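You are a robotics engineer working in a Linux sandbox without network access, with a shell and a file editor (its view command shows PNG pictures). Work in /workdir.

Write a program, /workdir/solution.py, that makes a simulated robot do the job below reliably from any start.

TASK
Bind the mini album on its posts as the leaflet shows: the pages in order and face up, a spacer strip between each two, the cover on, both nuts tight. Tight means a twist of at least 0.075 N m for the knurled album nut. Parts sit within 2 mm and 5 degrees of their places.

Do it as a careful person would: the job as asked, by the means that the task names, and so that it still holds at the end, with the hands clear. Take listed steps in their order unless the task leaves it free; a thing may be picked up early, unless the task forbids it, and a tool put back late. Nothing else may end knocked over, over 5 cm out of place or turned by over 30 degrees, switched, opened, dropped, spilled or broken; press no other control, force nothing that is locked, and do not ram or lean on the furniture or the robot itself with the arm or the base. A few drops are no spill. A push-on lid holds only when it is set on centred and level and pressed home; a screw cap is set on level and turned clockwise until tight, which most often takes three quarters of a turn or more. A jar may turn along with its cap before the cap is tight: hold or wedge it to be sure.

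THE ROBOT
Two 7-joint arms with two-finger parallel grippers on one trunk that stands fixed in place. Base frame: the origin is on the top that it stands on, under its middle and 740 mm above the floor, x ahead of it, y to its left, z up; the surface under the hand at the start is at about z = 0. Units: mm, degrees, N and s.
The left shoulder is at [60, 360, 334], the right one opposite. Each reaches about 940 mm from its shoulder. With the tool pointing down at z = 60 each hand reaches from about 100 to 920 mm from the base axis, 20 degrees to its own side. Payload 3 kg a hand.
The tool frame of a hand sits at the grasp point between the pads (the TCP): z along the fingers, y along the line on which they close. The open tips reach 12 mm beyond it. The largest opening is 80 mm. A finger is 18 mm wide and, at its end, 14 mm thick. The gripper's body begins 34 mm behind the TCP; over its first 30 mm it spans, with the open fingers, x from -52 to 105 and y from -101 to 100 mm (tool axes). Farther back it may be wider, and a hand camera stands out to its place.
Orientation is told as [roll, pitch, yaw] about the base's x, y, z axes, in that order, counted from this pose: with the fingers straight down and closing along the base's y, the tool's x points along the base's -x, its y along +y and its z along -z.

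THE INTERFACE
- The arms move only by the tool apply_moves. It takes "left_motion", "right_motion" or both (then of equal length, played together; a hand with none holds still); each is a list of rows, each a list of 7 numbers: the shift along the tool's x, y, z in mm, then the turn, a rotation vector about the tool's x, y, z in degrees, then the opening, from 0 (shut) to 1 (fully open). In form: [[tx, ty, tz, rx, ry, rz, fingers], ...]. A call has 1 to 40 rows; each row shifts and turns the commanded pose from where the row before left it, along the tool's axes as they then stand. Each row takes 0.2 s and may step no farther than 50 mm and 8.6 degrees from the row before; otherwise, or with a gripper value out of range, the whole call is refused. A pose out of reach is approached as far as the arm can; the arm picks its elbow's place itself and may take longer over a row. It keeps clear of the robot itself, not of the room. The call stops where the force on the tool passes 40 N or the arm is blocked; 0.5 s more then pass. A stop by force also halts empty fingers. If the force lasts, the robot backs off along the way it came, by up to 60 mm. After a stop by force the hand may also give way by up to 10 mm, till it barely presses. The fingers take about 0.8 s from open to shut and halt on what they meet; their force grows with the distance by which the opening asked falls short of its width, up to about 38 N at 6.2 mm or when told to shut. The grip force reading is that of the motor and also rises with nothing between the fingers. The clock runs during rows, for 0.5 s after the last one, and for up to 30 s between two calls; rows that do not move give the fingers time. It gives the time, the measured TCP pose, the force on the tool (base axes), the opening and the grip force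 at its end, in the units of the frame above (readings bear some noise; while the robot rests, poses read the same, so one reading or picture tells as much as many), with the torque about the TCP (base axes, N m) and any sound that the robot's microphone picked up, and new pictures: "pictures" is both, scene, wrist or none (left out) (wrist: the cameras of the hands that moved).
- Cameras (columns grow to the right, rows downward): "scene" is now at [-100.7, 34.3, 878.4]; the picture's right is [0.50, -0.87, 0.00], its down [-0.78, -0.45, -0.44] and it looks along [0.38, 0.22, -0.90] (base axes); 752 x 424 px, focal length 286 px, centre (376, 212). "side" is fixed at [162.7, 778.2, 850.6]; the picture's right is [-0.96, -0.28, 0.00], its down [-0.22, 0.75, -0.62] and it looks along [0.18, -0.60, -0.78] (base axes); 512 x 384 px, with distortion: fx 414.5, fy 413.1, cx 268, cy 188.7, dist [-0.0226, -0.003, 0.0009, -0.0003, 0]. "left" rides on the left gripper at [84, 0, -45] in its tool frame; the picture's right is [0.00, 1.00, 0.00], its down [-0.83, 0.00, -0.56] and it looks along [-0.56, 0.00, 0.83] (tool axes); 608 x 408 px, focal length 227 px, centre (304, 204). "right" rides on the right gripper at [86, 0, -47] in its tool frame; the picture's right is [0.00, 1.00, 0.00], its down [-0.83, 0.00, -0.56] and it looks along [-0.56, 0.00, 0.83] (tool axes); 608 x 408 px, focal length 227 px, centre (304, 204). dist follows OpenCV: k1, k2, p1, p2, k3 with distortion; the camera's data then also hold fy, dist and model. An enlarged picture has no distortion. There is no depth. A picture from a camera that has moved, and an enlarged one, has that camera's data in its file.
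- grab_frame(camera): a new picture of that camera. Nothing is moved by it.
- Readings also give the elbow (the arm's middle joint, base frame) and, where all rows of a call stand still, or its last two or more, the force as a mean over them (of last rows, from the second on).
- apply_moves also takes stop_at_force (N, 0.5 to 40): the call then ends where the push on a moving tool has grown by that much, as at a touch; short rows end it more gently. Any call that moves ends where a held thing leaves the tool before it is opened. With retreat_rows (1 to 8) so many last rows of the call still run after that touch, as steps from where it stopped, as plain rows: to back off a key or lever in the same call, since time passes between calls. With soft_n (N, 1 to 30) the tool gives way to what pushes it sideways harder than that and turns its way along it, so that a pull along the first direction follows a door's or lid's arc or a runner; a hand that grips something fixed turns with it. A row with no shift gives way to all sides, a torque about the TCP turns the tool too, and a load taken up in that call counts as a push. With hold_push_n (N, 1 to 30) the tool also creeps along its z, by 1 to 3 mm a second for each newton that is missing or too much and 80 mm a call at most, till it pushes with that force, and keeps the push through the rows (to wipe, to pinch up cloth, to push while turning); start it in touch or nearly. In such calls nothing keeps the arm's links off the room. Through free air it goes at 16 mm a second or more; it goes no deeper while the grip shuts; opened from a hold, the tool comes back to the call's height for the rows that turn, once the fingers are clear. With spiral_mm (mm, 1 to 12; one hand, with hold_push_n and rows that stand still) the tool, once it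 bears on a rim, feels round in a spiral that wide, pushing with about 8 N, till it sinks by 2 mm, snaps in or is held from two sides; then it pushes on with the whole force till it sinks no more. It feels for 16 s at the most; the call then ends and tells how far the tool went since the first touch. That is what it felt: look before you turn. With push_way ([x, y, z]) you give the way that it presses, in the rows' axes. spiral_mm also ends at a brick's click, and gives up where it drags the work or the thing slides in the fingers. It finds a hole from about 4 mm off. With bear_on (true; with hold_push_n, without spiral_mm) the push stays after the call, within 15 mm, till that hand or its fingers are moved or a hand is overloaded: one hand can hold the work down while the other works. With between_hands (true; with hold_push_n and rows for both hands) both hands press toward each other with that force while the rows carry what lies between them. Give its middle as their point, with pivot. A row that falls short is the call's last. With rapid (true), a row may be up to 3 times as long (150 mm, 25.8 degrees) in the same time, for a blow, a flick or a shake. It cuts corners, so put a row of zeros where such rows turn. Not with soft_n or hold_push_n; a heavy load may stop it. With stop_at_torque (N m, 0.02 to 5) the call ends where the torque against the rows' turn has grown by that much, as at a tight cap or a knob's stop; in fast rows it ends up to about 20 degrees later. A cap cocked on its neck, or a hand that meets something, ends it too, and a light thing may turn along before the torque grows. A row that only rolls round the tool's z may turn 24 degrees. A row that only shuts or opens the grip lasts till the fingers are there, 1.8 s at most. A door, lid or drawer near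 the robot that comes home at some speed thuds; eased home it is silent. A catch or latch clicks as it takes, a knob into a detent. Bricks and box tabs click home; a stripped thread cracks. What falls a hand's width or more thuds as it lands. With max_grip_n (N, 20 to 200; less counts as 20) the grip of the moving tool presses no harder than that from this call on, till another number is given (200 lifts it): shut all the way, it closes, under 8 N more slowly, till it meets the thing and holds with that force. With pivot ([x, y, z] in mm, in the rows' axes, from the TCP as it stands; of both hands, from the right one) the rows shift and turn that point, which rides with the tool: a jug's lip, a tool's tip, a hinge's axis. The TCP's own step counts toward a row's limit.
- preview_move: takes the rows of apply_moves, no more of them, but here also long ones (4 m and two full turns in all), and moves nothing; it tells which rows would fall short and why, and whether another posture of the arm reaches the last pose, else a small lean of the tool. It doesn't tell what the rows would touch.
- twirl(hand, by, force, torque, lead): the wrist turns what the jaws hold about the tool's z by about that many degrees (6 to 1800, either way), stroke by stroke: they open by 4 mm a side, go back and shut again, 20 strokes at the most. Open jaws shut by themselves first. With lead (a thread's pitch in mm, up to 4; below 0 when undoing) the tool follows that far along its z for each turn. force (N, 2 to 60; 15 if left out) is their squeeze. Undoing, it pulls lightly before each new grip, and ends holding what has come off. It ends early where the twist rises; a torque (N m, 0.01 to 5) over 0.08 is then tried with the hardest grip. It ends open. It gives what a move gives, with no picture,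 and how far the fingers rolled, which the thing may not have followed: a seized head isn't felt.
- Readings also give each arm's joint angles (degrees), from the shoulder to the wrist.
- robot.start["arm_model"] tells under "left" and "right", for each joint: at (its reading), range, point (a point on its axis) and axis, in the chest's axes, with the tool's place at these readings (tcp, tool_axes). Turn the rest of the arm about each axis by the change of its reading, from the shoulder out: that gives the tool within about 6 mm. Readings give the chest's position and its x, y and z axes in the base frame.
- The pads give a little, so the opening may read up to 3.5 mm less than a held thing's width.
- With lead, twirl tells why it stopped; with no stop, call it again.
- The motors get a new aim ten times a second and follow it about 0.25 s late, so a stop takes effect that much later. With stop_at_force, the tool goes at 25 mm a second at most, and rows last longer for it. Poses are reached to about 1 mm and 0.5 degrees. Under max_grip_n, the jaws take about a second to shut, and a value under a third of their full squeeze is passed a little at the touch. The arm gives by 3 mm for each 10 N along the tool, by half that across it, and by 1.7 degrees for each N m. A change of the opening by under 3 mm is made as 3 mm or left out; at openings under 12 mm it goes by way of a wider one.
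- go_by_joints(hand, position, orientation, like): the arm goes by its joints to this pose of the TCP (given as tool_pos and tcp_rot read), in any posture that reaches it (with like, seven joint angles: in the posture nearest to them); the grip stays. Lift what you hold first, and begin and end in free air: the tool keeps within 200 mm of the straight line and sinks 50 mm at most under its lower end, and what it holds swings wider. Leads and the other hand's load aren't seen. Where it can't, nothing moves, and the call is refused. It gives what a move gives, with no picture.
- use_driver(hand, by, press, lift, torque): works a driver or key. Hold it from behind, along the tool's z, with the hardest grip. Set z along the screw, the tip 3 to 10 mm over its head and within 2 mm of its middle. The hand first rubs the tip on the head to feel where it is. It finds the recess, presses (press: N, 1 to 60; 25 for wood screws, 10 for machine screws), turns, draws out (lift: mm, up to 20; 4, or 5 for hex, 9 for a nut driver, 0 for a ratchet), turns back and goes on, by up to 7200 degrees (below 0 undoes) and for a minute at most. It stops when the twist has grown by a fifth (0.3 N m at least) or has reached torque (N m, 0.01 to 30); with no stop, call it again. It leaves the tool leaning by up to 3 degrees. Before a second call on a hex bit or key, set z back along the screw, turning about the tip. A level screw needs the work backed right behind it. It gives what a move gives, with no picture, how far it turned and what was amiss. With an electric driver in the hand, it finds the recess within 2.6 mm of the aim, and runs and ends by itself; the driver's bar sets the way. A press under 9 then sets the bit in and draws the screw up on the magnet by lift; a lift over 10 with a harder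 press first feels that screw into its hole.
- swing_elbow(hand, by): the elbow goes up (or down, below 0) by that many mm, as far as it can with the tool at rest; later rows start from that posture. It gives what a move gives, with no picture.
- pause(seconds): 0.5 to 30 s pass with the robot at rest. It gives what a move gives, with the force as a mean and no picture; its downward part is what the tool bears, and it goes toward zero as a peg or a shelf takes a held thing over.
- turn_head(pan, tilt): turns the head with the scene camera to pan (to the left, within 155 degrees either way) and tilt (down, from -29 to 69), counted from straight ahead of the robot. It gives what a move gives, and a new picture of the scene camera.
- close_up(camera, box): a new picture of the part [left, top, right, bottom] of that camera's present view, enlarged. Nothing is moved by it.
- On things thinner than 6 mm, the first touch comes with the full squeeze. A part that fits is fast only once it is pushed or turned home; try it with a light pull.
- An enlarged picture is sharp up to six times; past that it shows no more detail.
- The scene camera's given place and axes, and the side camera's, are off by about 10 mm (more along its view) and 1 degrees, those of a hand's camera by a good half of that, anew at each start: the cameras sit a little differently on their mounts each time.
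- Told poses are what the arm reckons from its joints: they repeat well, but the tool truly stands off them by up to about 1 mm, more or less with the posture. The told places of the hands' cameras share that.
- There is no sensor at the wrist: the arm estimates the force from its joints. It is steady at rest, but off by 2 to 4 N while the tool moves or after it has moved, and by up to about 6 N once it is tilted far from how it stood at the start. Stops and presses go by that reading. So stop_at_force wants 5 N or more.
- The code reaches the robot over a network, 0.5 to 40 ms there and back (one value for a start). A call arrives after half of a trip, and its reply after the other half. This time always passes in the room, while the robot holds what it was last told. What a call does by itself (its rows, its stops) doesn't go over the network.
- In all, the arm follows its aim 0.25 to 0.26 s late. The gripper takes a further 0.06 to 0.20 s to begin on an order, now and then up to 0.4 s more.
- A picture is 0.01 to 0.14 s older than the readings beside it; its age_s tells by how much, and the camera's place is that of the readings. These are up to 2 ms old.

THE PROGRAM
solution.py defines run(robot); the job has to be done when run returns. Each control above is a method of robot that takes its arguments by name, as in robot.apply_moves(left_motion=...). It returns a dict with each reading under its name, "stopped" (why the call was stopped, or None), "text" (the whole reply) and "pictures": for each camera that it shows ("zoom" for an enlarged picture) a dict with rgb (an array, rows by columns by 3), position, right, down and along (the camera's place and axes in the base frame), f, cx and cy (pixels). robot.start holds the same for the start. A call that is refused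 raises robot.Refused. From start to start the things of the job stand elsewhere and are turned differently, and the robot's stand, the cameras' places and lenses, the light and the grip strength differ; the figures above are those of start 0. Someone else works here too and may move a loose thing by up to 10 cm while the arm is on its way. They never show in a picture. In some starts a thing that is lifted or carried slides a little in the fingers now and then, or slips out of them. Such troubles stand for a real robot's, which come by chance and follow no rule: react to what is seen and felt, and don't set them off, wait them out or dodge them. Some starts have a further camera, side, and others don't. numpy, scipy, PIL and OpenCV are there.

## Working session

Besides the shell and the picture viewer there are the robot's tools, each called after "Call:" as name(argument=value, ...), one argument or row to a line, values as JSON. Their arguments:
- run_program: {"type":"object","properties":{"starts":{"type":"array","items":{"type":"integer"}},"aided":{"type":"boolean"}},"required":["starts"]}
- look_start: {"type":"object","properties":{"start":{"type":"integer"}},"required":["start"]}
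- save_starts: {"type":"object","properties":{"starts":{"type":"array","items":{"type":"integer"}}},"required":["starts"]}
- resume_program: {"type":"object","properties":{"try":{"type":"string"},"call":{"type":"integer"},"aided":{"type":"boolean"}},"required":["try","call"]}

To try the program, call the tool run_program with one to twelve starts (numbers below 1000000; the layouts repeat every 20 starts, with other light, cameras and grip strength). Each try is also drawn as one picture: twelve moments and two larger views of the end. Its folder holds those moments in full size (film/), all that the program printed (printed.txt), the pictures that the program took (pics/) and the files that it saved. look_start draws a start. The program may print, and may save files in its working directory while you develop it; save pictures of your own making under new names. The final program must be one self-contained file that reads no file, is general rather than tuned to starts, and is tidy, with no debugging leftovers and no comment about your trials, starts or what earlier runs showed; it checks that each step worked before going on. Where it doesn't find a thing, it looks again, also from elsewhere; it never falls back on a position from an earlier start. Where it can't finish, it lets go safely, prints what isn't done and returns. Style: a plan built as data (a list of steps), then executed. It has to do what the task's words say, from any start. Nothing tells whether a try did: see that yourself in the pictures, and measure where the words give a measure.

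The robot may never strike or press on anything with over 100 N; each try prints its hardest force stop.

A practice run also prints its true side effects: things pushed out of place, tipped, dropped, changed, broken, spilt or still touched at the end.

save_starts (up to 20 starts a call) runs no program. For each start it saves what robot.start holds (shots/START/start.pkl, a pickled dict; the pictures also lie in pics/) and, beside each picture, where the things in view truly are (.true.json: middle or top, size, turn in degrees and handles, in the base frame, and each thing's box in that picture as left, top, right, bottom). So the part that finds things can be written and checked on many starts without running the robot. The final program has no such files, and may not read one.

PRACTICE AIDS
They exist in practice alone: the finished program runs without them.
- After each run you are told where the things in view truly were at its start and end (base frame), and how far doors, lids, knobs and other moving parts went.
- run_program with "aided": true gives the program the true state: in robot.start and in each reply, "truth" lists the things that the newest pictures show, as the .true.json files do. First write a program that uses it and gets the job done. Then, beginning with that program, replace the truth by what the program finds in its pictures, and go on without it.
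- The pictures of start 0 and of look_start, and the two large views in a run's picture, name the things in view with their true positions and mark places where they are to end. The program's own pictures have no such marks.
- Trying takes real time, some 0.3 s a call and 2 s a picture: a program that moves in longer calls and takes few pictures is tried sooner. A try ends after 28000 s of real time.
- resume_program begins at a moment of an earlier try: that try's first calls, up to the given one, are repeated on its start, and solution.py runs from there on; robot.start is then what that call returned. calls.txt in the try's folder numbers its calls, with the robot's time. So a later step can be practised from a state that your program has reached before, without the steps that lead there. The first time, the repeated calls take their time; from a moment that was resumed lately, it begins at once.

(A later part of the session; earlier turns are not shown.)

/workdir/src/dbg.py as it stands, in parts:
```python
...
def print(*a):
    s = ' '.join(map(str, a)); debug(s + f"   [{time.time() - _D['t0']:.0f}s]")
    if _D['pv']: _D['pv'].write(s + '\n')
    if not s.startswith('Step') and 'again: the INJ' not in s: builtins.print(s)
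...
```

```bash
cd /workdir/runs; for s in 44005 44007 44010 44012 44018; do echo "=== $s"; n=$(grep -n "INJECT hover drop spacer" 067_start$s/log.txt | tail -1 | cut -d: -f1); sed -n "$((n)),$((n+70))p" 067_start$s/log.txt | grep -v "view \|by joints\|stopped right\|  gap" | cut -c1-170 | head -24; done
```

```text
=== 44005
  INJECT hover drop spacer back 5 stack 3.0
  LOST spacer at [293.8 169.2 66.7] h-0.0 t0.3 t 236.8
    drawn d006
  fell to [283.9 168.6 22.9] h-5.0 t1.4  TRUE [284.0, 169.0, 20.0] y85.0 t180 z[18.0, 22.0]
  pressed [305.4 169.6 25.6] h90.4 t0.2
  top spacer s 0.59 off [-0.26 -0.17 -2.87] tilt 2.1  TRUE [289.0, 169.0, 23.0] y87.0 t90 z[14.0, 31.0]
    drawn d007
  pressed [305.4 170.1 25.6] h90.2 t0.0
  top spacer s 0.62 off [-0.37 -0.21 -2.29] tilt 2.6  TRUE [289.0, 169.0, 23.0] y87.0 t90 z[14.0, 31.0]
    drawn d008
    drawn d009
  fell to ?  TRUE [289.0, 169.0, 23.0] y87.0 t90 z[14.0, 31.0]
  Trying again: the spacer slipped out of the fingers   [306s]
  choice ('left', False, 0.0, 5.0, 0.0, 90.0, 0.0) [-44.2, -28.6, 0.3, 152.2, 0.1, 56.4, 1.0]
  look spacer [334.8 513.1 18.2] h-90.1 t1.1  TRUE [335.0, 515.0, 16.0] y0.0 t0 z[14.0, 18.0]
  choice ('left', False, 0.0, 5.0, 0.0, 90.0, 0.0) [-28.7, -2.2, -0.5, 171.0, -0.9, 11.3, -28.0]
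  close spacer [334.9 513.2 18.1] h-90.1 t1.0 s 0.94  TRUE [335.0, 515.0, 16.0] y0.0 t0 z[14.0, 18.0]
    drawn d010
  grip overlap 7.7 width 16.4 hand [335.2 513.2 22.4] h-0.2 t0.1
  held spacer s 0.86 change [-1.63  0.03 -1.89 -0.43  0.29  0.59] at [338.5 -19.1 40.3] h0.7 t0.4  TRUE [340.0, -18.0, 39.0] y91.0 t0 z[36.0, 41.0]
    drawn d011
    stopped left [341.2 -18.7 23.7] h89.8 t0.3 w 16.1: stopped in row 6 (left hand): the force on the tool changed by as much as was asked; the commanded pose now li
  choice ('right', True, 0.0, 6.5, 0.0, 90.0, 0.0) [51.1, 9.4, 2.4, 114.6, -0.6, 56.1, 8.9]
  look spacer [342.1 -19.3 18.6] h0.5 t0.6  TRUE [342.0, -18.0, 16.0] y90.0 t0 z[14.0, 18.0]
=== 44007
  INJECT hover drop spacer back 12 stack 10.0
  LOST spacer at [286.5 171.3 67.1] h0.2 t0.3 t 644.2
    drawn d032
  fell to [287.3 171.2 32.9] h0.2 t62.5  TRUE [290.0, 172.0, 32.0] y90.0 t62 z[24.0, 41.0]
  pressed [303.5 172.1 51.9] h90.3 t0.3
  top spacer s 0.70 off [-0.17  0.5  -4.45] tilt 2.0  TRUE [299.0, 172.0, 16.0] y90.0 t180 z[14.0, 18.0]
    drawn d033
  pressed [303.8 171.6 52.1] h90.2 t0.2
  top spacer s 0.67 off [-10.12  -0.74  10.56] tilt 66.9  TRUE [290.0, 172.0, 32.0] y90.0 t60 z[23.0, 41.0]
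    drawn d034
    drawn d035
  fell to [287.3 171.8 33.4] h0.1 t60.5  TRUE [299.0, 172.0, 16.0] y90.0 t180 z[14.0, 18.0]
  Trying again: the spacer slipped out of the fingers   [752s]
  choice ('left', False, -25.0, 5.0, 0.0, 90.0, 0.0) [-44.0, -28.7, 0.0, 152.3, 0.2, 56.3, 1.0]
  Trying again: the spacer is not where it was   [777s]
  again 2 s 0.82 moved [-0.3  0.2 -0.1  0.1  0.  -0.1]
  posts [297.6 170.8 10.8] h0.2 t0.0 s 0.68  TRUE [280.0, 171.0, 30.0] y-90.0 t0 z[6.0, 53.0]
  choice ('right', True, 0.0, 6.5, 0.0, 90.0, 0.0) [56.0, 29.1, 7.0, 117.1, -5.7, 34.3, -23.4]
  look spacer [333.9 -174.8 18.9] h-90.0 t0.7  TRUE [335.0, -174.0, 16.0] y0.0 t0 z[14.0, 18.0]
  choice ('right', True, 0.0, 6.5, 0.0, 90.0, 0.0) [47.1, -0.6, -12.8, 168.2, -0.5, 12.2, 34.7]
  close spacer [333.9 -174.8 18.4] h-90.0 t0.3 s 0.91  TRUE [335.0, -174.0, 16.0] y0.0 t0 z[14.0, 18.0]
    drawn d036
  grip overlap 6.0 width 15.7 hand [334.0 -174.9 24.4] h0.1 t0.3
  held spacer s 0.82 change [ 0.46 -0.9  -0.64  0.07 -0.11 -0.13] at [298.5 169.8 66.9] h-0.0 t0.0  TRUE [299.0, 170.0, 65.0] y90.0 t0 z[63.0, 68.0]
=== 44010
  INJECT hover drop spacer back 6 stack 24.0
  LOST spacer at [294.3 171.2 65.8] h-0.1 t0.4 t 1126.5
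    drawn d074
  fell to ?  TRUE [292.0, 170.0, 44.0] y90.0 t89 z[35.0, 52.0]
  pressed [307.3 171.2 64.2] h89.8 t0.0
  pressed [312.1 171.0 64.2] h89.9 t0.2
  top spacer s 0.79 off [ 2.81 -0.89  4.42] tilt 0.3  TRUE [300.0, 171.0, 30.0] y90.0 t180 z[28.0, 32.0]
    drawn d075
  pressed [305.6 170.6 47.8] h89.9 t0.3
  top spacer s 0.77 off [ 0.32  0.62 -4.22] tilt 1.7  TRUE [300.0, 171.0, 30.0] y90.0 t180 z[28.0, 32.0]
    drawn d076
    drawn d077
  fell to ?  TRUE [300.0, 171.0, 30.0] y90.0 t180 z[28.0, 32.0]
  Trying again: the spacer slipped out of the fingers   [1300s]
  seen spacer: 
  seen spacer: 
  seen spacer: 
  seen spacer: 
  seen spacer: 
  seen spacer: 
  seen spacer: 
  seen spacer: 
  seen spacer: 
Stopped: no loose spacer was found   [1471s]
=== 44012
  INJECT hover drop spacer back 0 stack 17.0
  LOST spacer at [297.0 170.3 66.9] h0.1 t0.1 t 661.6
    drawn d038
  fell to [286.4 169.2 36.4] h-0.2 t23.8  TRUE [285.0, 170.0, 34.0] y90.0 t157 z[28.0, 39.0]
  pressed [307.5 170.3 44.5] h89.8 t0.2
  top spacer s 0.97 off [-13.73  -0.93   3.19] tilt 23.8  TRUE [284.0, 170.0, 34.0] y90.0 t156 z[28.0, 39.0]
    drawn d039
  pressed [304.7 170.2 40.9] h89.9 t0.2
  top spacer s 0.63 off [-0.   -0.62  2.31] tilt 6.5  TRUE [289.0, 169.0, 37.0] y90.0 t90 z[28.0, 45.0]
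    drawn d040
    drawn d041
  fell to ?  TRUE [298.0, 171.0, 23.0] y90.0 t0 z[21.0, 25.0]
  Trying again: the spacer slipped out of the fingers   [757s]
  choice ('right', True, 0.0, 6.5, 0.0, 90.0, 0.0) [60.1, 28.2, -3.6, 104.3, 25.1, 64.4, 42.0]
  look spacer [335.2 -175.6 19.2] h-90.1 t0.5  TRUE [335.0, -175.0, 16.0] y0.0 t0 z[14.0, 18.0]
  choice ('right', True, 0.0, 6.5, 0.0, 90.0, 0.0) [49.1, -1.4, -15.8, 168.0, -2.9, 13.5, 36.2]
  close spacer [335.4 -175.5 18.7] h-90.1 t0.5 s 0.98  TRUE [335.0, -175.0, 16.0] y0.0 t0 z[14.0, 18.0]
    drawn d042
  grip overlap 5.2 width 15.5 hand [335.8 -175.3 25.5] h0.0 t0.1
  held spacer s 0.88 change [ 0.43 -1.04  0.25 -0.12  0.17 -0.19] at [299.7 169.5 67.5] h-0.3 t0.1  TRUE [299.0, 170.0, 65.0] y90.0 t0 z[63.0, 67.0]
    drawn d043
  held spacer s 0.96 change [-0.17 -0.28 -0.41 -0.08 -0.04  0.12] at [298.7 170.2 53.5] h0.2 t0.1  TRUE [298.0, 171.0, 51.0] y90.0 t0 z[49.0, 53.0]
    drawn d044
  engaged [[-0.1, -39.9, 37.8], [-0.4, 40.1, 38.0]] F [0.6, 0.0, 1.2]
=== 44018
  INJECT hover drop spacer back 5 stack 17.0
  LOST spacer at [243.6 220.9 67.3] h-0.0 t0.1 t 670.0
    drawn d038
  fell to [235.2 221.1 36.2] h-0.1 t20.8  TRUE [234.0, 221.0, 34.0] y90.0 t155 z[28.0, 39.0]
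  pressed [254.8 220.8 44.5] h89.5 t0.2
  top spacer s 0.97 off [-13.37   0.78   3.96] tilt 24.6  TRUE [234.0, 221.0, 34.0] y90.0 t155 z[28.0, 39.0]
    drawn d039
  pressed [253.9 221.0 40.9] h89.8 t0.2
  top spacer s 0.65 off [-0.29  0.4  -3.61] tilt 3.3  TRUE [248.0, 221.0, 23.0] y90.0 t180 z[21.0, 25.0]
    drawn d040
    drawn d041
  fell to ?  TRUE [248.0, 221.0, 23.0] y90.0 t180 z[21.0, 25.0]
  Trying again: the spacer slipped out of the fingers   [762s]
  choice ('left', False, 0.0, 5.0, 0.0, 90.0, 0.0) [-44.2, -28.6, 0.2, 152.2, 0.0, 56.3, 1.0]
  look spacer [284.0 565.3 19.0] h-89.9 t1.0  TRUE [285.0, 565.0, 16.0] y0.0 t0 z[14.0, 18.0]
  choice ('left', False, 0.0, 5.0, 0.0, 90.0, 0.0) [-33.9, -3.3, -9.2, 172.3, -4.1, 11.2, -39.7]
  close spacer [284.2 565.4 18.1] h-89.9 t0.7 s 1.00  TRUE [285.0, 565.0, 16.0] y0.0 t0 z[14.0, 18.0]
    drawn d042
  grip overlap 7.0 width 15.9 hand [283.8 564.8 23.2] h-0.1 t0.4
  held spacer s 0.98 change [-1.58  0.96  0.08 -0.01 -0.43  0.06] at [291.9 31.4 43.0] h0.3 t0.6  TRUE [294.0, 31.0, 41.0] y90.0 t0 z[39.0, 43.0]
    drawn d043
    stopped left [292.5 28.3 23.1] h89.6 t0.7 w 15.9: stopped in row 6 (left hand): the force on the tool changed by as much as was asked; the commanded pose now li
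  choice ('right', True, 0.0, 6.5, 0.0, 90.0, 0.0) [55.6, 9.4, -2.3, 114.4, 0.6, 56.1, 7.8]
  look spacer [292.4 29.7 18.7] h-0.4 t0.3  TRUE [293.0, 30.0, 16.0] y90.0 t0 z[14.0, 18.0]
```

```bash
cd /workdir/runs; s=44000; n=$(grep -n "Step 8" 067_start$s/log.txt | cut -d: -f1); sed -n "$n,\$p" 067_start$s/log.txt | grep -v "view \|by joints\|  gap\|drawn" | cut -c1-170 | head -150
```

```text
Step 8: put on spacer 1   [239s]
  t 228 175
  choice ('right', True, 0.0, 6.5, 0.0, 90.0, 0.0) [56.7, 29.0, 6.3, 117.0, -5.4, 34.1, -23.2]
  look spacer [335.0 -174.2 19.5] h-89.9 t0.5  TRUE [335.0, -175.0, 16.0] y0.0 t0 z[14.0, 18.0]
  choice ('right', True, 0.0, 6.5, 0.0, 90.0, 0.0) [47.4, -0.4, -13.6, 167.2, -0.4, 13.6, 33.9]
  close spacer [335.1 -174.2 18.8] h-89.9 t0.4 s 0.98  TRUE [335.0, -175.0, 16.0] y0.0 t0 z[14.0, 18.0]
  grip overlap 4.8 width 15.7 hand [335.4 -174.0 24.8] h0.4 t0.1
  INJECT hover drop spacer back 13 stack 3.0
  LOST spacer at [286.7 170.5 65.6] h-0.1 t0.4 t 247.0
  fell to [288.0 171.0 22.0] h0.1 t24.0  TRUE [287.0, 170.0, 19.0] y90.0 t23 z[14.0, 24.0]
    stopped right [305.0 172.0 32.0] h90.0 t0.2 w 0.0: stopped in row 18 (right hand): the force on the tool changed by as much as was asked; the commanded pose now 
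  pressed [305.0 172.0 32.0] h90.0 t0.2
  top spacer s 0.94 off [-10.77  -0.06   2.88] tilt 22.5  TRUE [287.0, 170.0, 19.0] y90.0 t23 z[14.0, 24.0]
    stopped right [304.8 171.8 32.1] h90.3 t0.0 w 0.0: stopped in row 18 (right hand): the force on the tool changed by as much as was asked; the commanded pose now 
  pressed [304.8 171.8 32.1] h90.3 t0.0
  top spacer s 0.83 off [-10.93   0.02   3.  ] tilt 22.5  TRUE [287.0, 170.0, 19.0] y90.0 t23 z[14.0, 24.0]
  fell to [287.3 171.0 21.8] h0.0 t10.8  TRUE [287.0, 170.0, 19.0] y90.0 t23 z[14.0, 24.0]
  Trying again: the spacer slipped out of the fingers   [314s]
  choice ('right', True, 0.0, 6.5, 0.0, 90.0, 0.0) [60.1, 28.3, -3.5, 104.2, 25.2, 64.3, 42.4]
  look spacer [287.8 171.2 21.9] h0.0 t22.3  TRUE [287.0, 170.0, 19.0] y90.0 t23 z[14.0, 24.0]
  choice ('left', False, -25.0, 5.0, 0.0, 90.0, 0.0) [-44.1, -28.6, 0.0, 152.3, 0.3, 56.3, 0.9]
  look spacer [288.9 169.8 20.9] h-0.0 t22.4  TRUE [287.0, 170.0, 19.0] y90.0 t23 z[14.0, 24.0]
  close spacer [289.1 169.9 20.8] h0.0 t22.6 s 0.91  TRUE [287.0, 170.0, 19.0] y90.0 t23 z[14.0, 24.0]
  grip overlap 2.7 width 15.7 hand [288.5 144.7 26.8] h89.9 t0.1
  LOST spacer at [340.7 -17.4 43.4] h0.0 t0.2 t 327.1
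  fell to [337.8 -124.9 18.4] h-89.9 t2.4  TRUE [340.0, -18.0, 23.0] y90.0 t90 z[14.0, 31.0]
  Trying again: the spacer slipped out of the fingers   [374s]
  choice ('right', True, 0.0, 6.5, 0.0, 90.0, 0.0) [52.4, 9.4, 1.0, 114.4, -0.2, 56.0, 8.6]
  look spacer [335.7 -124.2 19.4] h-89.9 t0.5  TRUE [336.0, -125.0, 16.0] y0.0 t0 z[14.0, 18.0]
  choice ('right', True, 0.0, 6.5, 0.0, 90.0, 0.0) [44.8, 2.9, -4.4, 162.5, 1.5, 14.6, 38.6]
  close spacer [335.8 -124.1 18.7] h-89.8 t0.2 s 0.98  TRUE [336.0, -125.0, 16.0] y0.0 t0 z[14.0, 18.0]
  grip overlap 5.4 width 15.7 hand [336.0 -124.1 25.4] h0.5 t0.1
  held spacer s 0.97 change [ 0.2   0.34 -1.64  0.02  0.    0.17] at [299.8 172.2 66.9] h-0.0 t0.3  TRUE [300.0, 171.0, 64.0] y90.0 t0 z[62.0, 67.0]
    stopped right [298.8 171.4 66.6] h90.0 t0.0 w 15.7: stopped in row 2 (right hand): the force on the tool changed by as much as was asked; the commanded pose now l
  held spacer s 0.99 change [-0.5  -0.59  0.24 -0.   -0.05  0.  ] at [298.3 171.3 58.3] h0.2 t0.0  TRUE [298.0, 170.0, 56.0] y90.0 t0 z[54.0, 58.0]
  engaged [[-0.4, -39.9, 42.4], [-0.5, 40.1, 42.4]] F [1.6, -3.2, 0.1]
  held spacer s 0.98 change [-0.04 -0.34  0.63 -0.01  0.07  0.03] at [298.1 171.2 72.4] h0.2 t0.0  TRUE [298.0, 170.0, 70.0] y90.0 t0 z[68.0, 72.0]
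    stopped right [299.2 171.2 66.7] h90.0 t0.0 w 15.7: stopped in row 2 (right hand): the force on the tool changed by as much as was asked; the commanded pose now l
  held spacer s 0.98 change [-0.11 -0.12 -0.21  0.03 -0.01  0.01] at [299.2 171.5 58.0] h0.2 t0.0  TRUE [299.0, 171.0, 56.0] y90.0 t0 z[54.0, 58.0]
  engaged [[0.4, -39.6, 42.1], [0.3, 40.4, 42.1]] F [1.5, 0.0, -0.1]
  held spacer s 0.98 change [ 0.08 -0.06  0.18 -0.04 -0.   -0.01] at [298.8 171.2 72.4] h0.2 t0.0  TRUE [299.0, 170.0, 70.0] y90.0 t0 z[68.0, 72.0]
    stopped right [298.9 170.7 66.7] h89.7 t0.1 w 15.7: stopped in row 2 (right hand): the force on the tool changed by as much as was asked; the commanded pose now l
  held spacer s 0.98 change [-0.5  -0.22 -0.19 -0.03 -0.07 -0.03] at [298.6 170.7 58.1] h-0.1 t0.2  TRUE [299.0, 170.0, 56.0] y90.0 t0 z[54.0, 58.0]
  engaged [[-0.4, -40.4, 42.2], [-0.0, 39.6, 42.2]] F [0.4, -0.7, 0.5]
  Trying again: the spacer's holes did not find the posts   [441s]
  held spacer s 0.91 change [ 0.4   0.28  0.57 -0.11  0.08 -0.07] at [340.9 -17.6 44.9] h-0.1 t0.3  TRUE [341.0, -18.0, 42.0] y90.0 t0 z[40.0, 45.0]
    stopped right [341.7 -17.4 44.0] h89.7 t0.2 w 15.7: stopped in row 2 (right hand): the force on the tool changed by as much as was asked; the commanded pose now l
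    stopped right [341.0 -18.0 44.0] h89.8 t0.2 w 15.7: stopped in row 2 (right hand): the force on the tool changed by as much as was asked; the commanded pose now l
    stopped right [341.2 -18.0 44.0] h89.8 t0.2 w 15.7: stopped in row 2 (right hand): the force on the tool changed by as much as was asked; the commanded pose now l
    stopped right [340.6 -17.2 43.9] h89.7 t0.2 w 15.7: stopped in row 8 (right hand): the force on the tool changed by as much as was asked; the commanded pose now l
  again 2 s 0.48 moved [-0.5  7.1  0.3 -0.   0.   0.1]
  choice ('right', True, 0.0, 6.5, 0.0, 90.0, 0.0) [48.9, 29.6, 14.0, 117.1, -12.3, 34.5, -18.9]
  look spacer [340.4 -17.4 36.0] h-0.1 t0.7  TRUE [340.0, -18.0, 33.0] y90.0 t0 z[31.0, 35.0]
  choice ('right', True, 0.0, 6.5, 0.0, 90.0, 0.0) [34.1, 9.3, 15.6, 148.3, -6.2, 22.8, -34.6]
  close spacer [340.3 -17.3 35.5] h-0.1 t0.3 s 0.99  TRUE [340.0, -18.0, 33.0] y90.0 t0 z[31.0, 35.0]
  grip overlap 3.2 width 15.7 hand [340.1 -17.6 44.2] h90.0 t0.4
  held spacer s 0.99 change [ 0.22 -0.17  0.27 -0.08  0.43  0.12] at [299.6 171.1 68.1] h0.0 t0.6  TRUE [299.0, 170.0, 66.0] y90.0 t1 z[63.0, 68.0]
    stopped right [298.9 171.5 66.8] h89.8 t0.6 w 15.7: stopped in row 2 (right hand): the force on the tool changed by as much as was asked; the commanded pose now l
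  held spacer s 0.98 change [-0.79 -0.56  0.37 -0.3   0.38  0.02] at [298.4 171.3 58.6] h-0.1 t0.4  TRUE [298.0, 171.0, 56.0] y90.0 t0 z[54.0, 59.0]
  engaged [[-0.5, -39.8, 42.9], [-0.3, 40.2, 42.5]] F [0.9, -1.4, 0.5]
  held spacer s 0.98 change [0.34 0.39 0.   0.07 0.11 0.03] at [298.2 171.3 72.1] h-0.0 t0.5  TRUE [298.0, 170.0, 70.0] y90.0 t0 z[67.0, 72.0]
    stopped right [299.0 171.1 66.9] h89.8 t0.6 w 15.7: stopped in row 2 (right hand): the force on the tool changed by as much as was asked; the commanded pose now l
  held spacer s 0.99 change [-0.47 -0.18 -0.58 -0.01 -0.28  0.01] at [298.9 171.3 58.0] h-0.0 t0.3  TRUE [299.0, 171.0, 56.0] y90.0 t0 z[54.0, 58.0]
  engaged [[0.1, -39.8, 42.1], [0.3, 40.2, 42.1]] F [0.1, -1.5, 0.8]
  held spacer s 0.95 change [ 0.19 -0.02  0.28  0.07  0.02  0.  ] at [298.9 170.9 72.1] h-0.0 t0.3  TRUE [299.0, 170.0, 70.0] y90.0 t0 z[68.0, 72.0]
    stopped right [298.6 171.7 67.0] h90.0 t0.6 w 15.7: stopped in row 2 (right hand): the force on the tool changed by as much as was asked; the commanded pose now l
  held spacer s 0.97 change [-0.21 -0.25 -0.31 -0.03  0.11 -0.01] at [298.6 171.5 58.1] h0.2 t0.0  TRUE [299.0, 171.0, 56.0] y90.0 t0 z[54.0, 58.0]
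  engaged [[-0.1, -39.6, 42.3], [-0.2, 40.4, 42.3]] F [0.2, 0.5, 0.9]
  Trying again: the spacer's holes did not find the posts   [528s]
  held spacer s 0.96 change [ 0.19  0.53  0.52 -0.14 -0.16 -0.05] at [339.8 -17.2 44.0] h-0.3 t0.1  TRUE [340.0, -18.0, 42.0] y90.0 t0 z[39.0, 44.0]
    stopped right [341.1 -17.3 44.1] h90.0 t0.5 w 15.7: stopped in row 2 (right hand): the force on the tool changed by as much as was asked; the commanded pose now l
    stopped right [341.2 -17.5 44.1] h89.9 t0.5 w 15.7: stopped in row 2 (right hand): the force on the tool changed by as much as was asked; the commanded pose now l
    stopped right [341.5 -17.6 44.1] h89.9 t0.5 w 15.7: stopped in row 2 (right hand): the force on the tool changed by as much as was asked; the commanded pose now l
    stopped right [341.5 -17.3 44.2] h90.0 t0.5 w 15.7: stopped in row 9 (right hand): the force on the tool changed by as much as was asked; the commanded pose now l
  again 2 s 0.44 moved [ 0.2  7.6 -0.  -0.   0.   0.1]
  choice ('right', True, 0.0, 6.5, 0.0, 90.0, 0.0) [46.2, 30.0, 16.7, 116.9, -14.6, 35.2, -17.5]
  look spacer [341.0 -17.9 36.2] h0.1 t0.4  TRUE [341.0, -18.0, 33.0] y90.0 t0 z[31.0, 35.0]
  choice ('right', True, 0.0, 6.5, 0.0, 90.0, 0.0) [30.4, 9.7, 18.9, 148.2, -7.7, 22.7, -33.9]
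  close spacer [341.1 -17.7 35.7] h0.1 t0.2 s 0.94  TRUE [341.0, -18.0, 33.0] y90.0 t0 z[31.0, 35.0]
  grip overlap 3.6 width 15.7 hand [341.1 -17.7 44.1] h90.1 t0.4
  held spacer s 0.96 change [ 0.42 -0.2  -0.27 -0.02 -0.55  0.09] at [298.8 170.9 68.2] h0.1 t0.4  TRUE [299.0, 170.0, 66.0] y90.0 t0 z[63.0, 68.0]
    stopped right [299.3 171.4 66.7] h90.0 t0.6 w 15.7: stopped in row 2 (right hand): the force on the tool changed by as much as was asked; the commanded pose now l
  held spacer s 0.97 change [ 0.51  0.25  0.15  0.02 -0.09  0.04] at [299.5 171.5 58.2] h0.1 t0.0  TRUE [299.0, 171.0, 56.0] y90.0 t0 z[54.0, 58.0]
  engaged [[0.8, -39.6, 42.3], [0.8, 40.4, 42.3]] F [0.8, -0.3, 1.4]
  held spacer s 0.96 change [-0.32  0.11 -0.36  0.08  0.26 -0.  ] at [298.9 171.2 71.8] h0.1 t0.2  TRUE [299.0, 170.0, 69.0] y90.0 t0 z[67.0, 72.0]
    stopped right [298.8 170.6 66.7] h90.0 t0.3 w 15.7: stopped in row 2 (right hand): the force on the tool changed by as much as was asked; the commanded pose now l
  held spacer s 0.98 change [-0.3   0.07  0.05 -0.08  0.02 -0.02] at [298.6 170.8 58.1] h0.1 t0.3  TRUE [299.0, 170.0, 56.0] y90.0 t0 z[54.0, 58.0]
  engaged [[-0.2, -40.3, 42.2], [-0.1, 39.7, 42.2]] F [1.1, -0.2, 3.0]
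  held spacer s 0.96 change [ 0.39  0.11  0.23  0.03 -0.04 -0.  ] at [298.0 170.8 72.4] h0.1 t0.3  TRUE [298.0, 170.0, 70.0] y90.0 t0 z[68.0, 72.0]
    stopped right [299.2 170.9 66.7] h90.0 t0.4 w 15.7: stopped in row 2 (right hand): the force on the tool changed by as much as was asked; the commanded pose now l
  held spacer s 0.98 change [-1.07 -0.75 -0.26 -0.06 -0.06  0.02] at [298.3 170.5 58.3] h0.1 t0.1  TRUE [298.0, 170.0, 56.0] y90.0 t0 z[54.0, 58.0]
  engaged [[-0.5, -40.6, 42.4], [-0.5, 39.4, 42.4]] F [0.7, -1.8, 2.6]
  Trying again: the spacer's holes did not find the posts   [608s]
  held spacer s 0.94 change [-0.22  0.53 -0.07 -0.06  0.02  0.04] at [339.9 -16.8 44.0] h0.2 t0.1  TRUE [340.0, -18.0, 42.0] y90.0 t0 z[40.0, 44.0]
    stopped right [341.3 -17.8 44.0] h89.5 t0.7 w 15.7: stopped in row 2 (right hand): the force on the tool changed by as much as was asked; the commanded pose now l
    stopped right [341.3 -17.9 44.0] h89.5 t0.7 w 15.7: stopped in row 3 (right hand): the force on the tool changed by as much as was asked; the commanded pose now l
    stopped right [341.5 -18.0 44.0] h89.5 t0.7 w 15.7: stopped in row 3 (right hand): the force on the tool changed by as much as was asked; the commanded pose now l
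    stopped right [341.4 -17.9 44.0] h89.5 t0.6 w 15.7: stopped in row 9 (right hand): the force on the tool changed by as much as was asked; the commanded pose now l
  again 2 s 0.50 moved [ 0.8  7.5 -0.1  0.   0.   0.1]
  choice ('right', True, 0.0, 6.5, 0.0, 90.0, 0.0) [43.5, 30.6, 19.4, 116.4, -16.3, 35.8, -16.5]
  look spacer [340.2 -18.8 36.0] h-0.3 t0.6  TRUE [340.0, -19.0, 33.0] y90.0 t0 z[31.0, 35.0]
  choice ('right', True, 0.0, 6.5, 0.0, 90.0, 0.0) [27.6, 9.7, 21.5, 148.4, -9.9, 22.6, -31.7]
  close spacer [340.4 -18.7 35.6] h-0.3 t0.4 s 0.95  TRUE [340.0, -19.0, 33.0] y90.0 t0 z[31.0, 35.0]
  grip overlap 2.9 width 15.7 hand [340.6 -19.8 44.5] h89.7 t0.4
  held spacer s 0.98 change [ 0.34  0.21 -0.06  0.09 -0.18 -0.04] at [298.4 171.9 66.4] h0.2 t0.3  TRUE [298.0, 171.0, 64.0] y90.0 t0 z[62.0, 66.0]
    stopped right [299.3 170.0 66.8] h90.2 t0.4 w 15.7: stopped in row 2 (right hand): the force on the tool changed by as much as was asked; the commanded pose now l
  held spacer s 0.96 change [ 0.27  0.41  0.42 -0.13 -0.14  0.1 ] at [299.5 171.9 58.1] h0.3 t0.0  TRUE [299.0, 171.0, 56.0] y90.0 t0 z[54.0, 58.0]
  engaged [[0.8, -39.2, 42.3], [0.6, 40.8, 42.2]] F [1.1, -2.5, 1.3]
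  held spacer s 0.98 change [-0.    0.05 -0.14  0.04 -0.17 -0.  ] at [299.8 171.9 71.8] h0.3 t0.2  TRUE [300.0, 171.0, 69.0] y90.0 t0 z[67.0, 72.0]
  held spacer s 0.91 change [-0.04  0.23  0.23  0.02  0.09  0.07] at [298.2 171.2 54.2] h0.4 t0.2  TRUE [298.0, 171.0, 52.0] y90.0 t0 z[50.0, 54.0]
  engaged [[-0.3, -39.9, 38.3], [-0.8, 40.1, 38.4]] F [3.3, -0.6, 2.6]
    stopped right [299.2 169.9 30.7] h90.4 t0.4 w 15.7: stopped in row 13 (right hand): the force on the tool changed by as much as was asked; the commanded pose now 
  lowered gap 2.7 F [0.4, -0.7, 1.8]
  top spacer s 0.90 off [ 0.58  0.95 -0.71] tilt 0.4  TRUE [299.0, 171.0, 16.0] y90.0 t0 z[14.0, 18.0]
  posts [299.0 171.8 11.9] h0.2 t0.0 s 0.77  TRUE [280.0, 171.0, 30.0] y-90.0 t0 z[6.0, 53.0]
Step 9: put on page 2   [685s]
  t 589 360
  choice ('left', False, 50.0, 6.0, 30.0, 90.0, 0.0) [-43.7, -28.6, -0.2, 152.3, 0.0, 56.3, 1.3]
  look pink [257.5 359.7 16.8] h0.2 t0.0  TRUE [256.0, 360.0, 18.0] y-90.0 t0 z[14.0, 21.0]
  choice ('left', False, 50.0, 6.0, 30.0, 90.0, 0.0) [-97.5, -74.2, 92.4, 173.7, 89.9, 104.3, -0.5]
  close pink [257.5 359.7 16.8] h0.1 t0.1 s 1.00  TRUE [256.0, 360.0, 18.0] y-90.0 t0 z[14.0, 21.0]
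  grip overlap 7.3 width 53.0 hand [257.4 409.8 22.7] h90.0 t30.0
  held pink s 0.98 change [ 1.93 -0.94 -0.85 -0.05  0.07  0.18] at [341.5 -18.9 41.3] h0.2 t0.1  TRUE [340.0, -19.0, 42.0] y-90.0 t0 z[39.0, 46.0]
    stopped left [338.8 33.2 39.2] h89.4 t30.3 w 53.0: stopped in row 2 (left hand): the force on the tool changed by as much as was asked; the commanded pose now li
    stopped left [338.6 33.3 39.3] h89.5 t30.1 w 53.0: stopped in row 2 (left hand): the force on the tool changed by as much as was asked; the commanded pose now li
    stopped left [338.3 33.3 39.5] h89.5 t29.9 w 53.0: stopped in row 3 (left hand): the force on the tool changed by as much as was asked; the commanded pose now li
  Trying again: the place to lay it down is taken   [728s]
  held pink s 0.98 change [-0.03  0.3  -0.09 -0.06  0.02 -0.01] at [340.4 -17.8 43.1] h0.3 t0.2  TRUE [339.0, -17.0, 44.0] y-90.0 t0 z[40.0, 48.0]
    stopped left [338.8 33.6 39.4] h89.7 t30.2 w 53.0: stopped in row 2 (left hand): the force on the tool changed by as much as was asked; the commanded pose now li
    stopped left [339.2 33.8 39.7] h89.8 t30.2 w 53.0: stopped in row 2 (left hand): the force on the tool changed by as much as was asked; the commanded pose now li
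    stopped left [339.1 33.7 39.7] h89.7 t30.2 w 53.0: stopped in row 2 (left hand): the force on the tool changed by as much as was asked; the commanded pose now li
  held pink s 0.98 change [-0.45  0.14  0.86 -0.23  0.03 -0.08] at [255.7 359.6 44.5] h-0.1 t0.4  TRUE [254.0, 360.0, 45.0] y-90.0 t0 z[41.0, 49.0]
    stopped left [253.8 410.7 22.7] h90.1 t29.5 w 53.0: stopped in row 7 (left hand): the force on the tool changed by as much as was asked; the commanded pose now li
    short left [255.1 411.0 77.3] h90.1 t29.5 of [253.7 411.0 86.9] h90.1 t29.5 ', tilt: [40.0, 58.3]'
    short left [256.8 413.4 91.1] h89.8 t29.6 of [255.1 411.0 176.9] h90.1 t29.5 ', tilt: [40.0, 58.3]'
  again 2 s 0.90 moved [ 0.1  0.1 -0.5  0.1 -0.  -0.3]
  posts [298.8 171.7 11.9] h0.1 t0.0 s 0.76  TRUE [280.0, 171.0, 30.0] y-90.0 t0 z[6.0, 53.0]
  choice ('left', False, 50.0, 6.0, 30.0, 90.0, 0.0) [-44.1, -28.7, 0.1, 152.4, -0.1, 56.2, 1.0]
  look pink [255.7 360.0 16.9] h0.4 t0.1  TRUE [254.0, 360.0, 18.0] y-90.0 t0 z[14.0, 21.0]
  choice ('left', False, 50.0, 6.0, 30.0, 90.0, 0.0) [-97.8, -72.7, 92.5, 173.6, 90.0, 102.9, -0.6]
  close pink [255.7 360.0 16.7] h0.4 t0.1 s 0.97  TRUE [254.0, 360.0, 18.0] y-90.0 t0 z[14.0, 21.0]
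  grip overlap 7.0 width 53.3 hand [255.6 410.9 22.9] h90.6 t30.1
  held pink s 0.98 change [ 1.83 -0.8  -4.22  4.16  0.05  0.17] at [340.3 -19.2 37.7] h0.1 t4.2  TRUE [339.0, -19.0, 39.0] y-90.0 t4 z[31.0, 47.0]
    stopped left [340.1 35.5 40.0] h89.6 t34.2 w 53.0: stopped in row 2 (left hand): the force on the tool changed by as much as was asked; the commanded pose now li
    stopped left [340.0 35.8 40.1] h89.5 t34.2 w 53.0: stopped in row 2 (left hand): the force on the tool changed by as much as was asked; the commanded pose now li
    stopped left [340.0 35.9 40.0] h89.5 t34.2 w 53.0: stopped in row 3 (left hand): the force on the tool changed by as much as was asked; the commanded pose now li
  Trying again: the place to lay it down is taken   [824s]
  held pink s 0.98 change [ 0.08  0.12  0.58 -0.19 -0.    0.02] at [340.9 -17.7 43.6] h0.0 t0.4  TRUE [339.0, -17.0, 45.0] y-90.0 t0 z[41.0, 49.0]
    stopped left [339.8 35.3 39.9] h89.9 t34.1 w 53.0: stopped in row 2 (left hand): the force on the tool changed by as much as was asked; the commanded pose now li
    stopped left [339.6 35.2 39.9] h89.9 t34.1 w 53.0: stopped in row 2 (left hand): the force on the tool changed by as much as was asked; the commanded pose now li
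```

```bash
cd /workdir/runs; for s in 44009 44014 44015; do echo "=== $s"; n=$(grep -n "INJECT hover drop nut" 067_start$s/log.txt | tail -1 | cut -d: -f1); sed -n "$((n)),$((n+140))p" 067_start$s/log.txt | grep -v "view \|by joints\|  gap\|again 2\|posts " | cut -c1-170 | head -36; done
```

```text
=== 44009
  INJECT hover drop nut back 3 stack 35.0
  LOST nut at [304.4 210.7 74.1] h-0.5 t0.2 t 1382.7
    drawn d097
  fell to ?  TRUE [327.0, 225.0, 14.0] y-81.0 t164 z[6.0, 23.0]
  Trying again: the nut slipped out of the fingers   [1686s]
  seen nut: [327.1 227.8 10.6] h0.0 t0.3
  look nut [325.7 225.3 15.9] h0.0 t0.3  TRUE [327.0, 225.0, 14.0] y-81.0 t164 z[6.0, 23.0]
    stopped right [332.5 228.5 33.8] h179.3 t0.4 w 0.0: stopped in row 17 (right hand): the force on the tool changed by as much as was asked; the commanded pose now 
  pull nut from [327.1 227.8 18.4] h0.0 t0.3 by [44. -0.  0.] hand [332.5 228.5 33.8] h179.3 t0.4 right
  pulled hand [361.5 228.3 18.3] h179.4 t0.2 F [-6.8, -2.2, 5.9]
    drawn d098
  fell to [329.3 226.4 16.2] h-0.0 t0.6  TRUE [329.0, 226.0, 12.0] y-82.0 t180 z[6.0, 18.0]
  Trying again: no grip fits the nut where it lies   [1737s]
  look nut [329.0 212.8 -0.4] h-0.0 t0.5  TRUE [329.0, 226.0, 12.0] y-82.0 t180 z[6.0, 18.0]
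  Trying again: no grip fits the nut where it lies   [1759s]
  look nut [329.3 215.9 1.7] h-0.0 t0.6  TRUE [329.0, 226.0, 12.0] y-82.0 t180 z[6.0, 18.0]
  Trying again: no grip fits the nut where it lies   [1782s]
  look nut [329.2 220.3 8.3] h-0.0 t0.4  TRUE [329.0, 226.0, 12.0] y-82.0 t180 z[6.0, 18.0]
  Trying again: no grip fits the nut where it lies   [1807s]
  look nut [329.2 216.4 3.9] h-0.0 t0.9  TRUE [329.0, 226.0, 12.0] y-82.0 t180 z[6.0, 18.0]
  Trying again: no grip fits the nut where it lies   [1831s]
  look nut [329.2 227.9 17.9] h0.0 t0.5  TRUE [329.0, 226.0, 12.0] y-82.0 t180 z[6.0, 18.0]
  Trying again: no grip fits the nut where it lies   [1856s]
  look nut [329.0 216.1 4.1] h-0.0 t0.5  TRUE [329.0, 226.0, 12.0] y-82.0 t180 z[6.0, 18.0]
  Trying again: no grip fits the nut where it lies   [1881s]
  look nut [329.0 216.7 3.1] h0.0 t0.6  TRUE [329.0, 226.0, 12.0] y-82.0 t180 z[6.0, 18.0]
  Trying again: no grip fits the nut where it lies   [1907s]
  look nut [329.3 216.1 2.3] h-0.0 t0.6  TRUE [329.0, 226.0, 12.0] y-82.0 t180 z[6.0, 18.0]
  Trying again: no grip fits the nut where it lies   [1933s]
  look nut [329.1 215.7 1.9] h0.0 t0.8  TRUE [329.0, 226.0, 12.0] y-82.0 t180 z[6.0, 18.0]
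  Trying again: no grip fits the nut where it lies   [1954s]
  look nut [329.2 216.9 3.8] h0.0 t0.7  TRUE [329.0, 226.0, 12.0] y-82.0 t180 z[6.0, 18.0]
  Trying again: no grip fits the nut where it lies   [1975s]
  look nut [329.4 225.5 15.2] h-0.0 t0.4  TRUE [329.0, 226.0, 12.0] y-82.0 t180 z[6.0, 18.0]
  Trying again: no grip fits the nut where it lies   [1998s]
  look nut [329.2 212.9 -0.9] h-0.0 t0.5  TRUE [329.0, 226.0, 12.0] y-82.0 t180 z[6.0, 18.0]
=== 44014
  INJECT hover drop nut back 7 stack 35.0
  LOST nut at [305.1 130.0 73.9] h0.5 t0.0 t 1076.3
    drawn d068
  fell to [335.7 119.6 15.4] h-0.0 t0.3  TRUE [335.0, 120.0, 12.0] y113.0 t180 z[6.0, 18.0]
  Trying again: the nut slipped out of the fingers   [1295s]
  choice ('right', True, 0.0, 4.0, 0.0, 135.0, 0.0) [75.1, 25.6, -22.5, 110.8, 32.9, 65.6, 34.1]
  look nut [340.1 115.2 31.6] h0.0 t0.2  TRUE [335.0, 120.0, 12.0] y113.0 t180 z[6.0, 18.0]
  choice ('right', True, 0.0, 4.0, 0.0, 0.0, 0.0) [64.2, 24.9, -3.9, 126.0, 2.8, 29.4, -76.9]
  look nut [333.7 119.4 18.7] h-0.0 t0.6  TRUE [335.0, 120.0, 12.0] y113.0 t180 z[6.0, 18.0]
  close nut [333.3 120.6 18.8] h-0.0 t0.7 s 0.16  TRUE [335.0, 120.0, 12.0] y113.0 t180 z[6.0, 18.0]
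    drawn d069
  Trying again: the nut has moved, or is hidden from close by   [1314s]
  choice ('right', True, 0.0, 4.0, 0.0, 180.0, 0.0) [74.0, 29.4, -10.9, 117.0, 9.6, 34.6, -33.5]
  look nut [337.6 119.7 18.7] h-0.0 t0.1  TRUE [335.0, 120.0, 12.0] y113.0 t180 z[6.0, 18.0]
  choice ('right', True, 0.0, 4.0, 0.0, 180.0, 0.0) [55.5, 24.5, 4.4, 126.8, -3.7, 28.5, -117.3]
  close nut [338.3 119.7 18.5] h-0.0 t0.6 s 0.28  TRUE [335.0, 120.0, 12.0] y113.0 t180 z[6.0, 18.0]
    drawn d070
  Trying again: the nut has moved, or is hidden from close by   [1332s]
  choice ('right', True, 0.0, 4.0, 0.0, 135.0, 0.0) [73.8, 29.1, -10.8, 117.5, 9.5, 34.1, -33.1]
  look nut [336.7 118.4 18.0] h0.0 t0.2  TRUE [335.0, 120.0, 12.0] y113.0 t180 z[6.0, 18.0]
  choice ('right', True, 0.0, 4.0, 0.0, 135.0, 0.0) [64.1, 24.7, -3.8, 126.1, 2.5, 29.1, -76.6]
  close nut [338.6 116.8 19.6] h0.0 t0.7 s 0.37  TRUE [335.0, 120.0, 12.0] y113.0 t180 z[6.0, 18.0]
    drawn d071
  Trying again: the nut has moved, or is hidden from close by   [1348s]
  choice ('right', True, 0.0, 4.0, 0.0, -45.0, 0.0) [74.4, 29.3, -11.3, 117.3, 9.8, 34.2, -33.7]
  look nut [343.8 111.8 4.1] h-0.0 t0.6  TRUE [335.0, 120.0, 12.0] y113.0 t180 z[6.0, 18.0]
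  Trying again: no grip fits the nut where it lies   [1367s]
  choice ('right', True, 0.0, 4.0, 0.0, 90.0, 0.0) [57.0, 28.9, 5.9, 117.2, -5.3, 34.2, -23.3]
  look nut [380.1 209.4 18.6] h-0.0 t0.5  TRUE [380.0, 210.0, 12.0] y-90.0 t0 z[6.0, 18.0]
  choice ('right', True, 0.0, 4.0, 0.0, 90.0, 0.0) [55.1, 37.6, 5.9, 102.9, -5.3, 39.6, -26.5]
  close nut [380.0 209.3 18.3] h0.0 t0.1 s 0.78  TRUE [380.0, 210.0, 12.0] y-90.0 t0 z[6.0, 18.0]
    drawn d072
  grip overlap 8.1 width 18.4 hand [380.1 209.7 22.1] h89.9 t0.5
  held nut s 0.93 change [ 0.07 -0.03 -0.31 -0.03  0.96 -0.01] at [299.1 128.8 74.5] h0.4 t1.5  TRUE [299.0, 130.0, 68.0] y-90.0 t1 z[62.0, 75.0]
    drawn d073
  held nut s 0.86 change [0.07 0.28 0.26 0.03 0.08 0.  ] at [299.3 130.7 70.3] h-0.1 t1.1  TRUE [299.0, 132.0, 64.0] y-90.0 t1 z[58.0, 70.0]
=== 44015
  INJECT hover drop nut back 0 stack 35.0
  LOST nut at [297.2 211.0 74.3] h0.0 t0.7 t 1260.2
    drawn d081
  fell to [294.6 211.2 23.7] h0.0 t0.6  TRUE [291.0, 221.0, 56.0] y-138.0 t90 z[43.0, 69.0]
  Trying again: the nut slipped out of the fingers   [1544s]
  Trying again: the nut is not where it was   [1548s]
  seen nut: [290.9 220.2 60.8] h-0.0 t0.1
  choice ('right', True, 0.0, 4.0, 0.0, 90.0, 0.0) [44.5, 16.6, 6.2, 100.4, 17.9, 79.8, 45.0]
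  Trying again: the nut is not where it was   [1565s]
  seen nut: [291.2 219.7 61.4] h-0.0 t0.2
  choice ('right', True, 0.0, 4.0, 0.0, 90.0, 0.0) [44.8, 17.0, 6.0, 99.8, 17.6, 80.4, 45.1]
  Trying again: the nut is not where it was   [1579s]
  seen nut: [290.9 220.5 60.5] h-0.0 t0.1
  choice ('right', True, 0.0, 4.0, 0.0, 90.0, 0.0) [44.5, 16.8, 6.2, 100.0, 17.7, 80.2, 45.1]
  Trying again: the nut is not where it was   [1595s]
  seen nut: [285.4 234.3 14.5] h0.0 t0.4
  look nut [296.8 149.8 71.0] h0.0 t0.4  TRUE [299.0, 130.0, 57.0] y164.0 t0 z[51.0, 63.0]
  Trying again: no grip fits the nut where it lies   [1615s]
  choice ('right', True, 0.0, 4.0, 0.0, 90.0, 0.0) [54.5, 29.0, 8.3, 117.2, -7.5, 34.4, -22.2]
  Trying again: the nut is not where it was   [1628s]
  seen nut: [290.3 221.6 55.9] h-0.0 t0.1
  choice ('right', True, 0.0, 4.0, 0.0, 90.0, 0.0) [49.8, 16.5, 0.4, 100.2, 19.1, 80.5, 44.2]
  Trying again: the nut is not where it was   [1645s]
  seen nut: [291.3 218.7 65.3] h-0.0 t0.1
  choice ('right', True, 0.0, 4.0, 0.0, 90.0, 0.0) [50.7, 16.7, -0.6, 99.9, 19.1, 80.7, 43.9]
  Trying again: the nut is not where it was   [1661s]
  seen nut: [290.8 220.3 61.0] h-0.0 t0.1
  choice ('right', True, 0.0, 4.0, 0.0, 90.0, 0.0) [49.5, 16.7, 0.6, 100.0, 19.0, 80.5, 43.9]
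  Trying again: the nut is not where it was   [1675s]
  seen nut: [290.4 221.7 55.5] h-0.0 t0.2
  choice ('right', True, 0.0, 4.0, 0.0, 90.0, 0.0) [50.5, 16.8, -0.4, 99.9, 19.2, 80.5, 44.2]
  look nut [290.9 226.9 53.6] h-0.0 t0.1  TRUE [291.0, 221.0, 56.0] y-138.0 t90 z[43.0, 69.0]
  choice ('right', True, 0.0, 4.0, 0.0, 90.0, 0.0) [58.3, 29.8, 10.6, 110.4, -8.0, 40.5, -16.3]
  close nut [290.4 226.8 55.6] h-0.0 t0.1 s 0.45  TRUE [291.0, 221.0, 56.0] y-138.0 t90 z[43.0, 69.0]
    drawn d082
  Trying again: the nut has moved, or is hidden from close by   [1693s]
```

```bash
cd /workdir/runs; python3 - <<'EOF'
import glob,re,os,collections
tot=collections.Counter(); runs=collections.Counter(); per=collections.defaultdict(collections.Counter)
seen=set()
for d in sorted(glob.glob('*_start*')):
    b=int(d[:3])
    if b<15: continue
    p=os.path.join(d,'log.txt')
    if os.path.exists(p):
        L=open(p).read().splitlines()
        if not L or not L[0].startswith('Step 1:'): continue
        runs[b]+=1
        for i,l in enumerate(L):
            m=re.match(r'  LOST (\w+) at (.*)',l)
            if m and 'INJECT' not in L[i-1]:
                fell=next((x for x in L[i:i+8] if 'fell to' in x),'')
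                k=m[1] if m[1] in('nut','spacer','cover') else 'page'
                per[b][k]+=1; tot[k]+=1
                if k in('nut','spacer'): print(d,l.strip()[:60],'|',fell.strip()[:110])
    else:
        p=os.path.join(d,'printed.txt')
        if not os.path.exists(p): continue
        t=open(p).read()
        if 'Step 1:' not in t: continue
        runs[b]+=1
        for m in re.finditer(r'the (\w+) slipped',t):
            k=m[1] if m[1] in('nut','spacer','cover') else 'page'
            per[b][k]+=1; tot[k]+=1
            if k=='nut': print(d,'nut', 'bound' in t)
print(tot,sum(runs.values()))
for b in runs: print(b,runs[b],dict(per[b]))
EOF
```

```text
017_start28 LOST nut at [366.8 315.6 43.5] h0.0 t0.2 t 715.6 | fell to [367.1 315.7 13.3] h-0.0 t0.5  TRUE [367.0, 316.0, 12.0] y-114.0 t0 z[6.0, 18.0]
017_start28 LOST nut at [367.1 315.8 43.5] h-0.0 t0.4 t 734.6 | fell to [367.4 315.6 13.7] h-0.0 t0.5  TRUE [367.0, 316.0, 12.0] y-111.0 t0 z[6.0, 18.0]
020_start123 LOST spacer at [338.2 -18.5 43.8] h0.5 t0.4 t 349.5 | fell to [338.3 -18.2 19.1] h0.6 t3.1  TRUE [338.0, -18.0, 16.0] y90.0 t0 z[14.0, 18.0]
021_start123 LOST nut at [368.6 220.4 43.7] h-0.0 t0.0 t 862.9 | fell to [373.2 222.9 14.7] h-0.0 t0.6  TRUE [373.0, 223.0, 12.0] y-72.0 t0 z[6.0, 18.0]
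022_start121 LOST spacer at [318.9 -105.1 66.2] h-62.5 t0.1 t 366.6 | fell to [327.2 -141.5 16.9] h-76.6 t15.2  TRUE [327.0, -141.0, 15.0] y13.0 t17 z[6.0, 23.0]
022_start123 LOST spacer at [294.7 171.5 65.6] h-0.2 t0.4 t 694.2 | fell to ?  TRUE [283.0, 157.0, 41.0] y90.0 t6 z[34.0, 48.0]
022_start125 LOST spacer at [299.6 -13.7 67.4] h-27.3 t0.4 t 589.4 | fell to [307.6 -46.1 11.5] h-40.0 t1.3  TRUE [307.0, -46.0, 8.0] y50.0 t0 z[6.0, 10.0]
022_start125 LOST nut at [374.1 120.2 46.2] h0.0 t0.3 t 848.0 | fell to [375.6 120.3 14.3] h0.0 t0.2  TRUE [374.0, 121.0, 12.0] y-7.0 t0 z[6.0, 18.0]
022_start137 LOST nut at [330.9 260.4 43.5] h0.0 t0.2 t 978.7 | fell to [332.3 262.0 16.0] h0.0 t0.4  TRUE [331.0, 262.0, 12.0] y-91.0 t0 z[6.0, 18.0]
048_start26016 LOST spacer at [334.1 -124.3 43.5] h-90.0 t0.1 t 608.5 | fell to [334.9 -123.7 18.8] h-90.0 t1.1
048_start40006 LOST nut at [319.4 202.9 43.4] h0.0 t0.2 t 1121.9 | fell to [320.2 204.2 14.0] h0.0 t0.4
048_start40013 LOST spacer at [317.6 -96.3 66.6] h-59.2 t0.1 t 368.6 | fell to [325.2 -130.8 18.3] h-71.0 t4.8
051_start41003 LOST spacer at [338.9 -16.5 44.3] h-0.1 t0.3 t 813.8 | fell to [339.6 -14.9 19.3] h-0.1 t2.6
051_start41006 LOST spacer at [289.9 80.7 44.2] h-0.6 t0.2 t 519.9 | fell to [287.0 -73.9 18.3] h-89.7 t1.0
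051_start41007 LOST spacer at [290.6 39.8 40.0] h-2.9 t0.7 t 398.1 | fell to [298.6 41.5 25.0] h-2.8 t7.7
056_start41018 LOST nut at [327.1 180.3 43.6] h0.0 t0.2 t 1331.8 | fell to [327.9 179.3 13.3] h-0.0 t0.4  TRUE [327.0, 179.0, 12.0] y-91.0 t0 z[6.0, 18.0]
056_start42002 LOST spacer at [335.8 515.3 43.6] h-89.6 t0.3 t 736.2 | fell to [336.2 515.8 21.2] h-89.4 t4.9  TRUE [334.0, 515.0, 16.0] y0.0 t0 z[14.0, 18.0]
056_start42008 LOST spacer at [300.6 74.6 65.8] h-31.6 t0.3 t 621.7 | fell to [307.3 44.0 17.7] h-44.2 t5.9  TRUE [307.0, 44.0, 15.0] y46.0 t8 z[6.0, 25.0]
058_start43006 LOST spacer at [284.2 617.1 43.1] h-90.2 t0.0 t 896.2 | fell to [285.0 618.0 20.8] h-90.4 t3.9  TRUE [285.0, 617.0, 16.0] y0.0 t0 z[14.0, 18.0]
058_start43006 LOST nut at [334.8 261.8 70.0] h17.2 t0.1 t 1244.5 | fell to [348.0 254.3 14.0] h0.0 t0.5  TRUE [347.0, 255.0, 12.0] y-97.0 t0 z[6.0, 18.0]
067_start44000 LOST spacer at [340.7 -17.4 43.4] h0.0 t0.2 t 327.1 | fell to [337.8 -124.9 18.4] h-89.9 t2.4  TRUE [340.0, -18.0, 23.0] y90.0 t90 z[14.0, 31.0]
067_start44009 LOST spacer at [314.3 19.4 67.4] h0.0 t0.1 t 1131.3 | fell to [339.2 -14.2 20.0] h0.2 t4.4  TRUE [339.0, -15.0, 16.0] y90.0 t0 z[14.0, 18.0]
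Counter({'page': 38, 'spacer': 23, 'nut': 8, 'cover': 1}) 184
17 8 {'page': 5, 'nut': 2}
18 10 {}
19 12 {'page': 1, 'spacer': 1}
20 10 {'page': 3, 'spacer': 1}
21 10 {'nut': 1, 'page': 1}
22 10 {'spacer': 3, 'page': 3, 'nut': 2}
23 12 {'spacer': 2, 'page': 2}
27 12 {'page': 1, 'spacer': 2}
29 12 {'spacer': 1, 'page': 1}
45 12 {'spacer': 3, 'page': 2}
48 10 {'spacer': 2, 'page': 5, 'nut': 1}
51 12 {'spacer': 3, 'page': 1}
53 10 {'page': 4}
56 12 {'page': 4, 'nut': 1, 'spacer': 2}
57 12 {'page': 3}
58 10 {'spacer': 1, 'nut': 1, 'cover': 1}
67 10 {'spacer': 2, 'page': 2}
```

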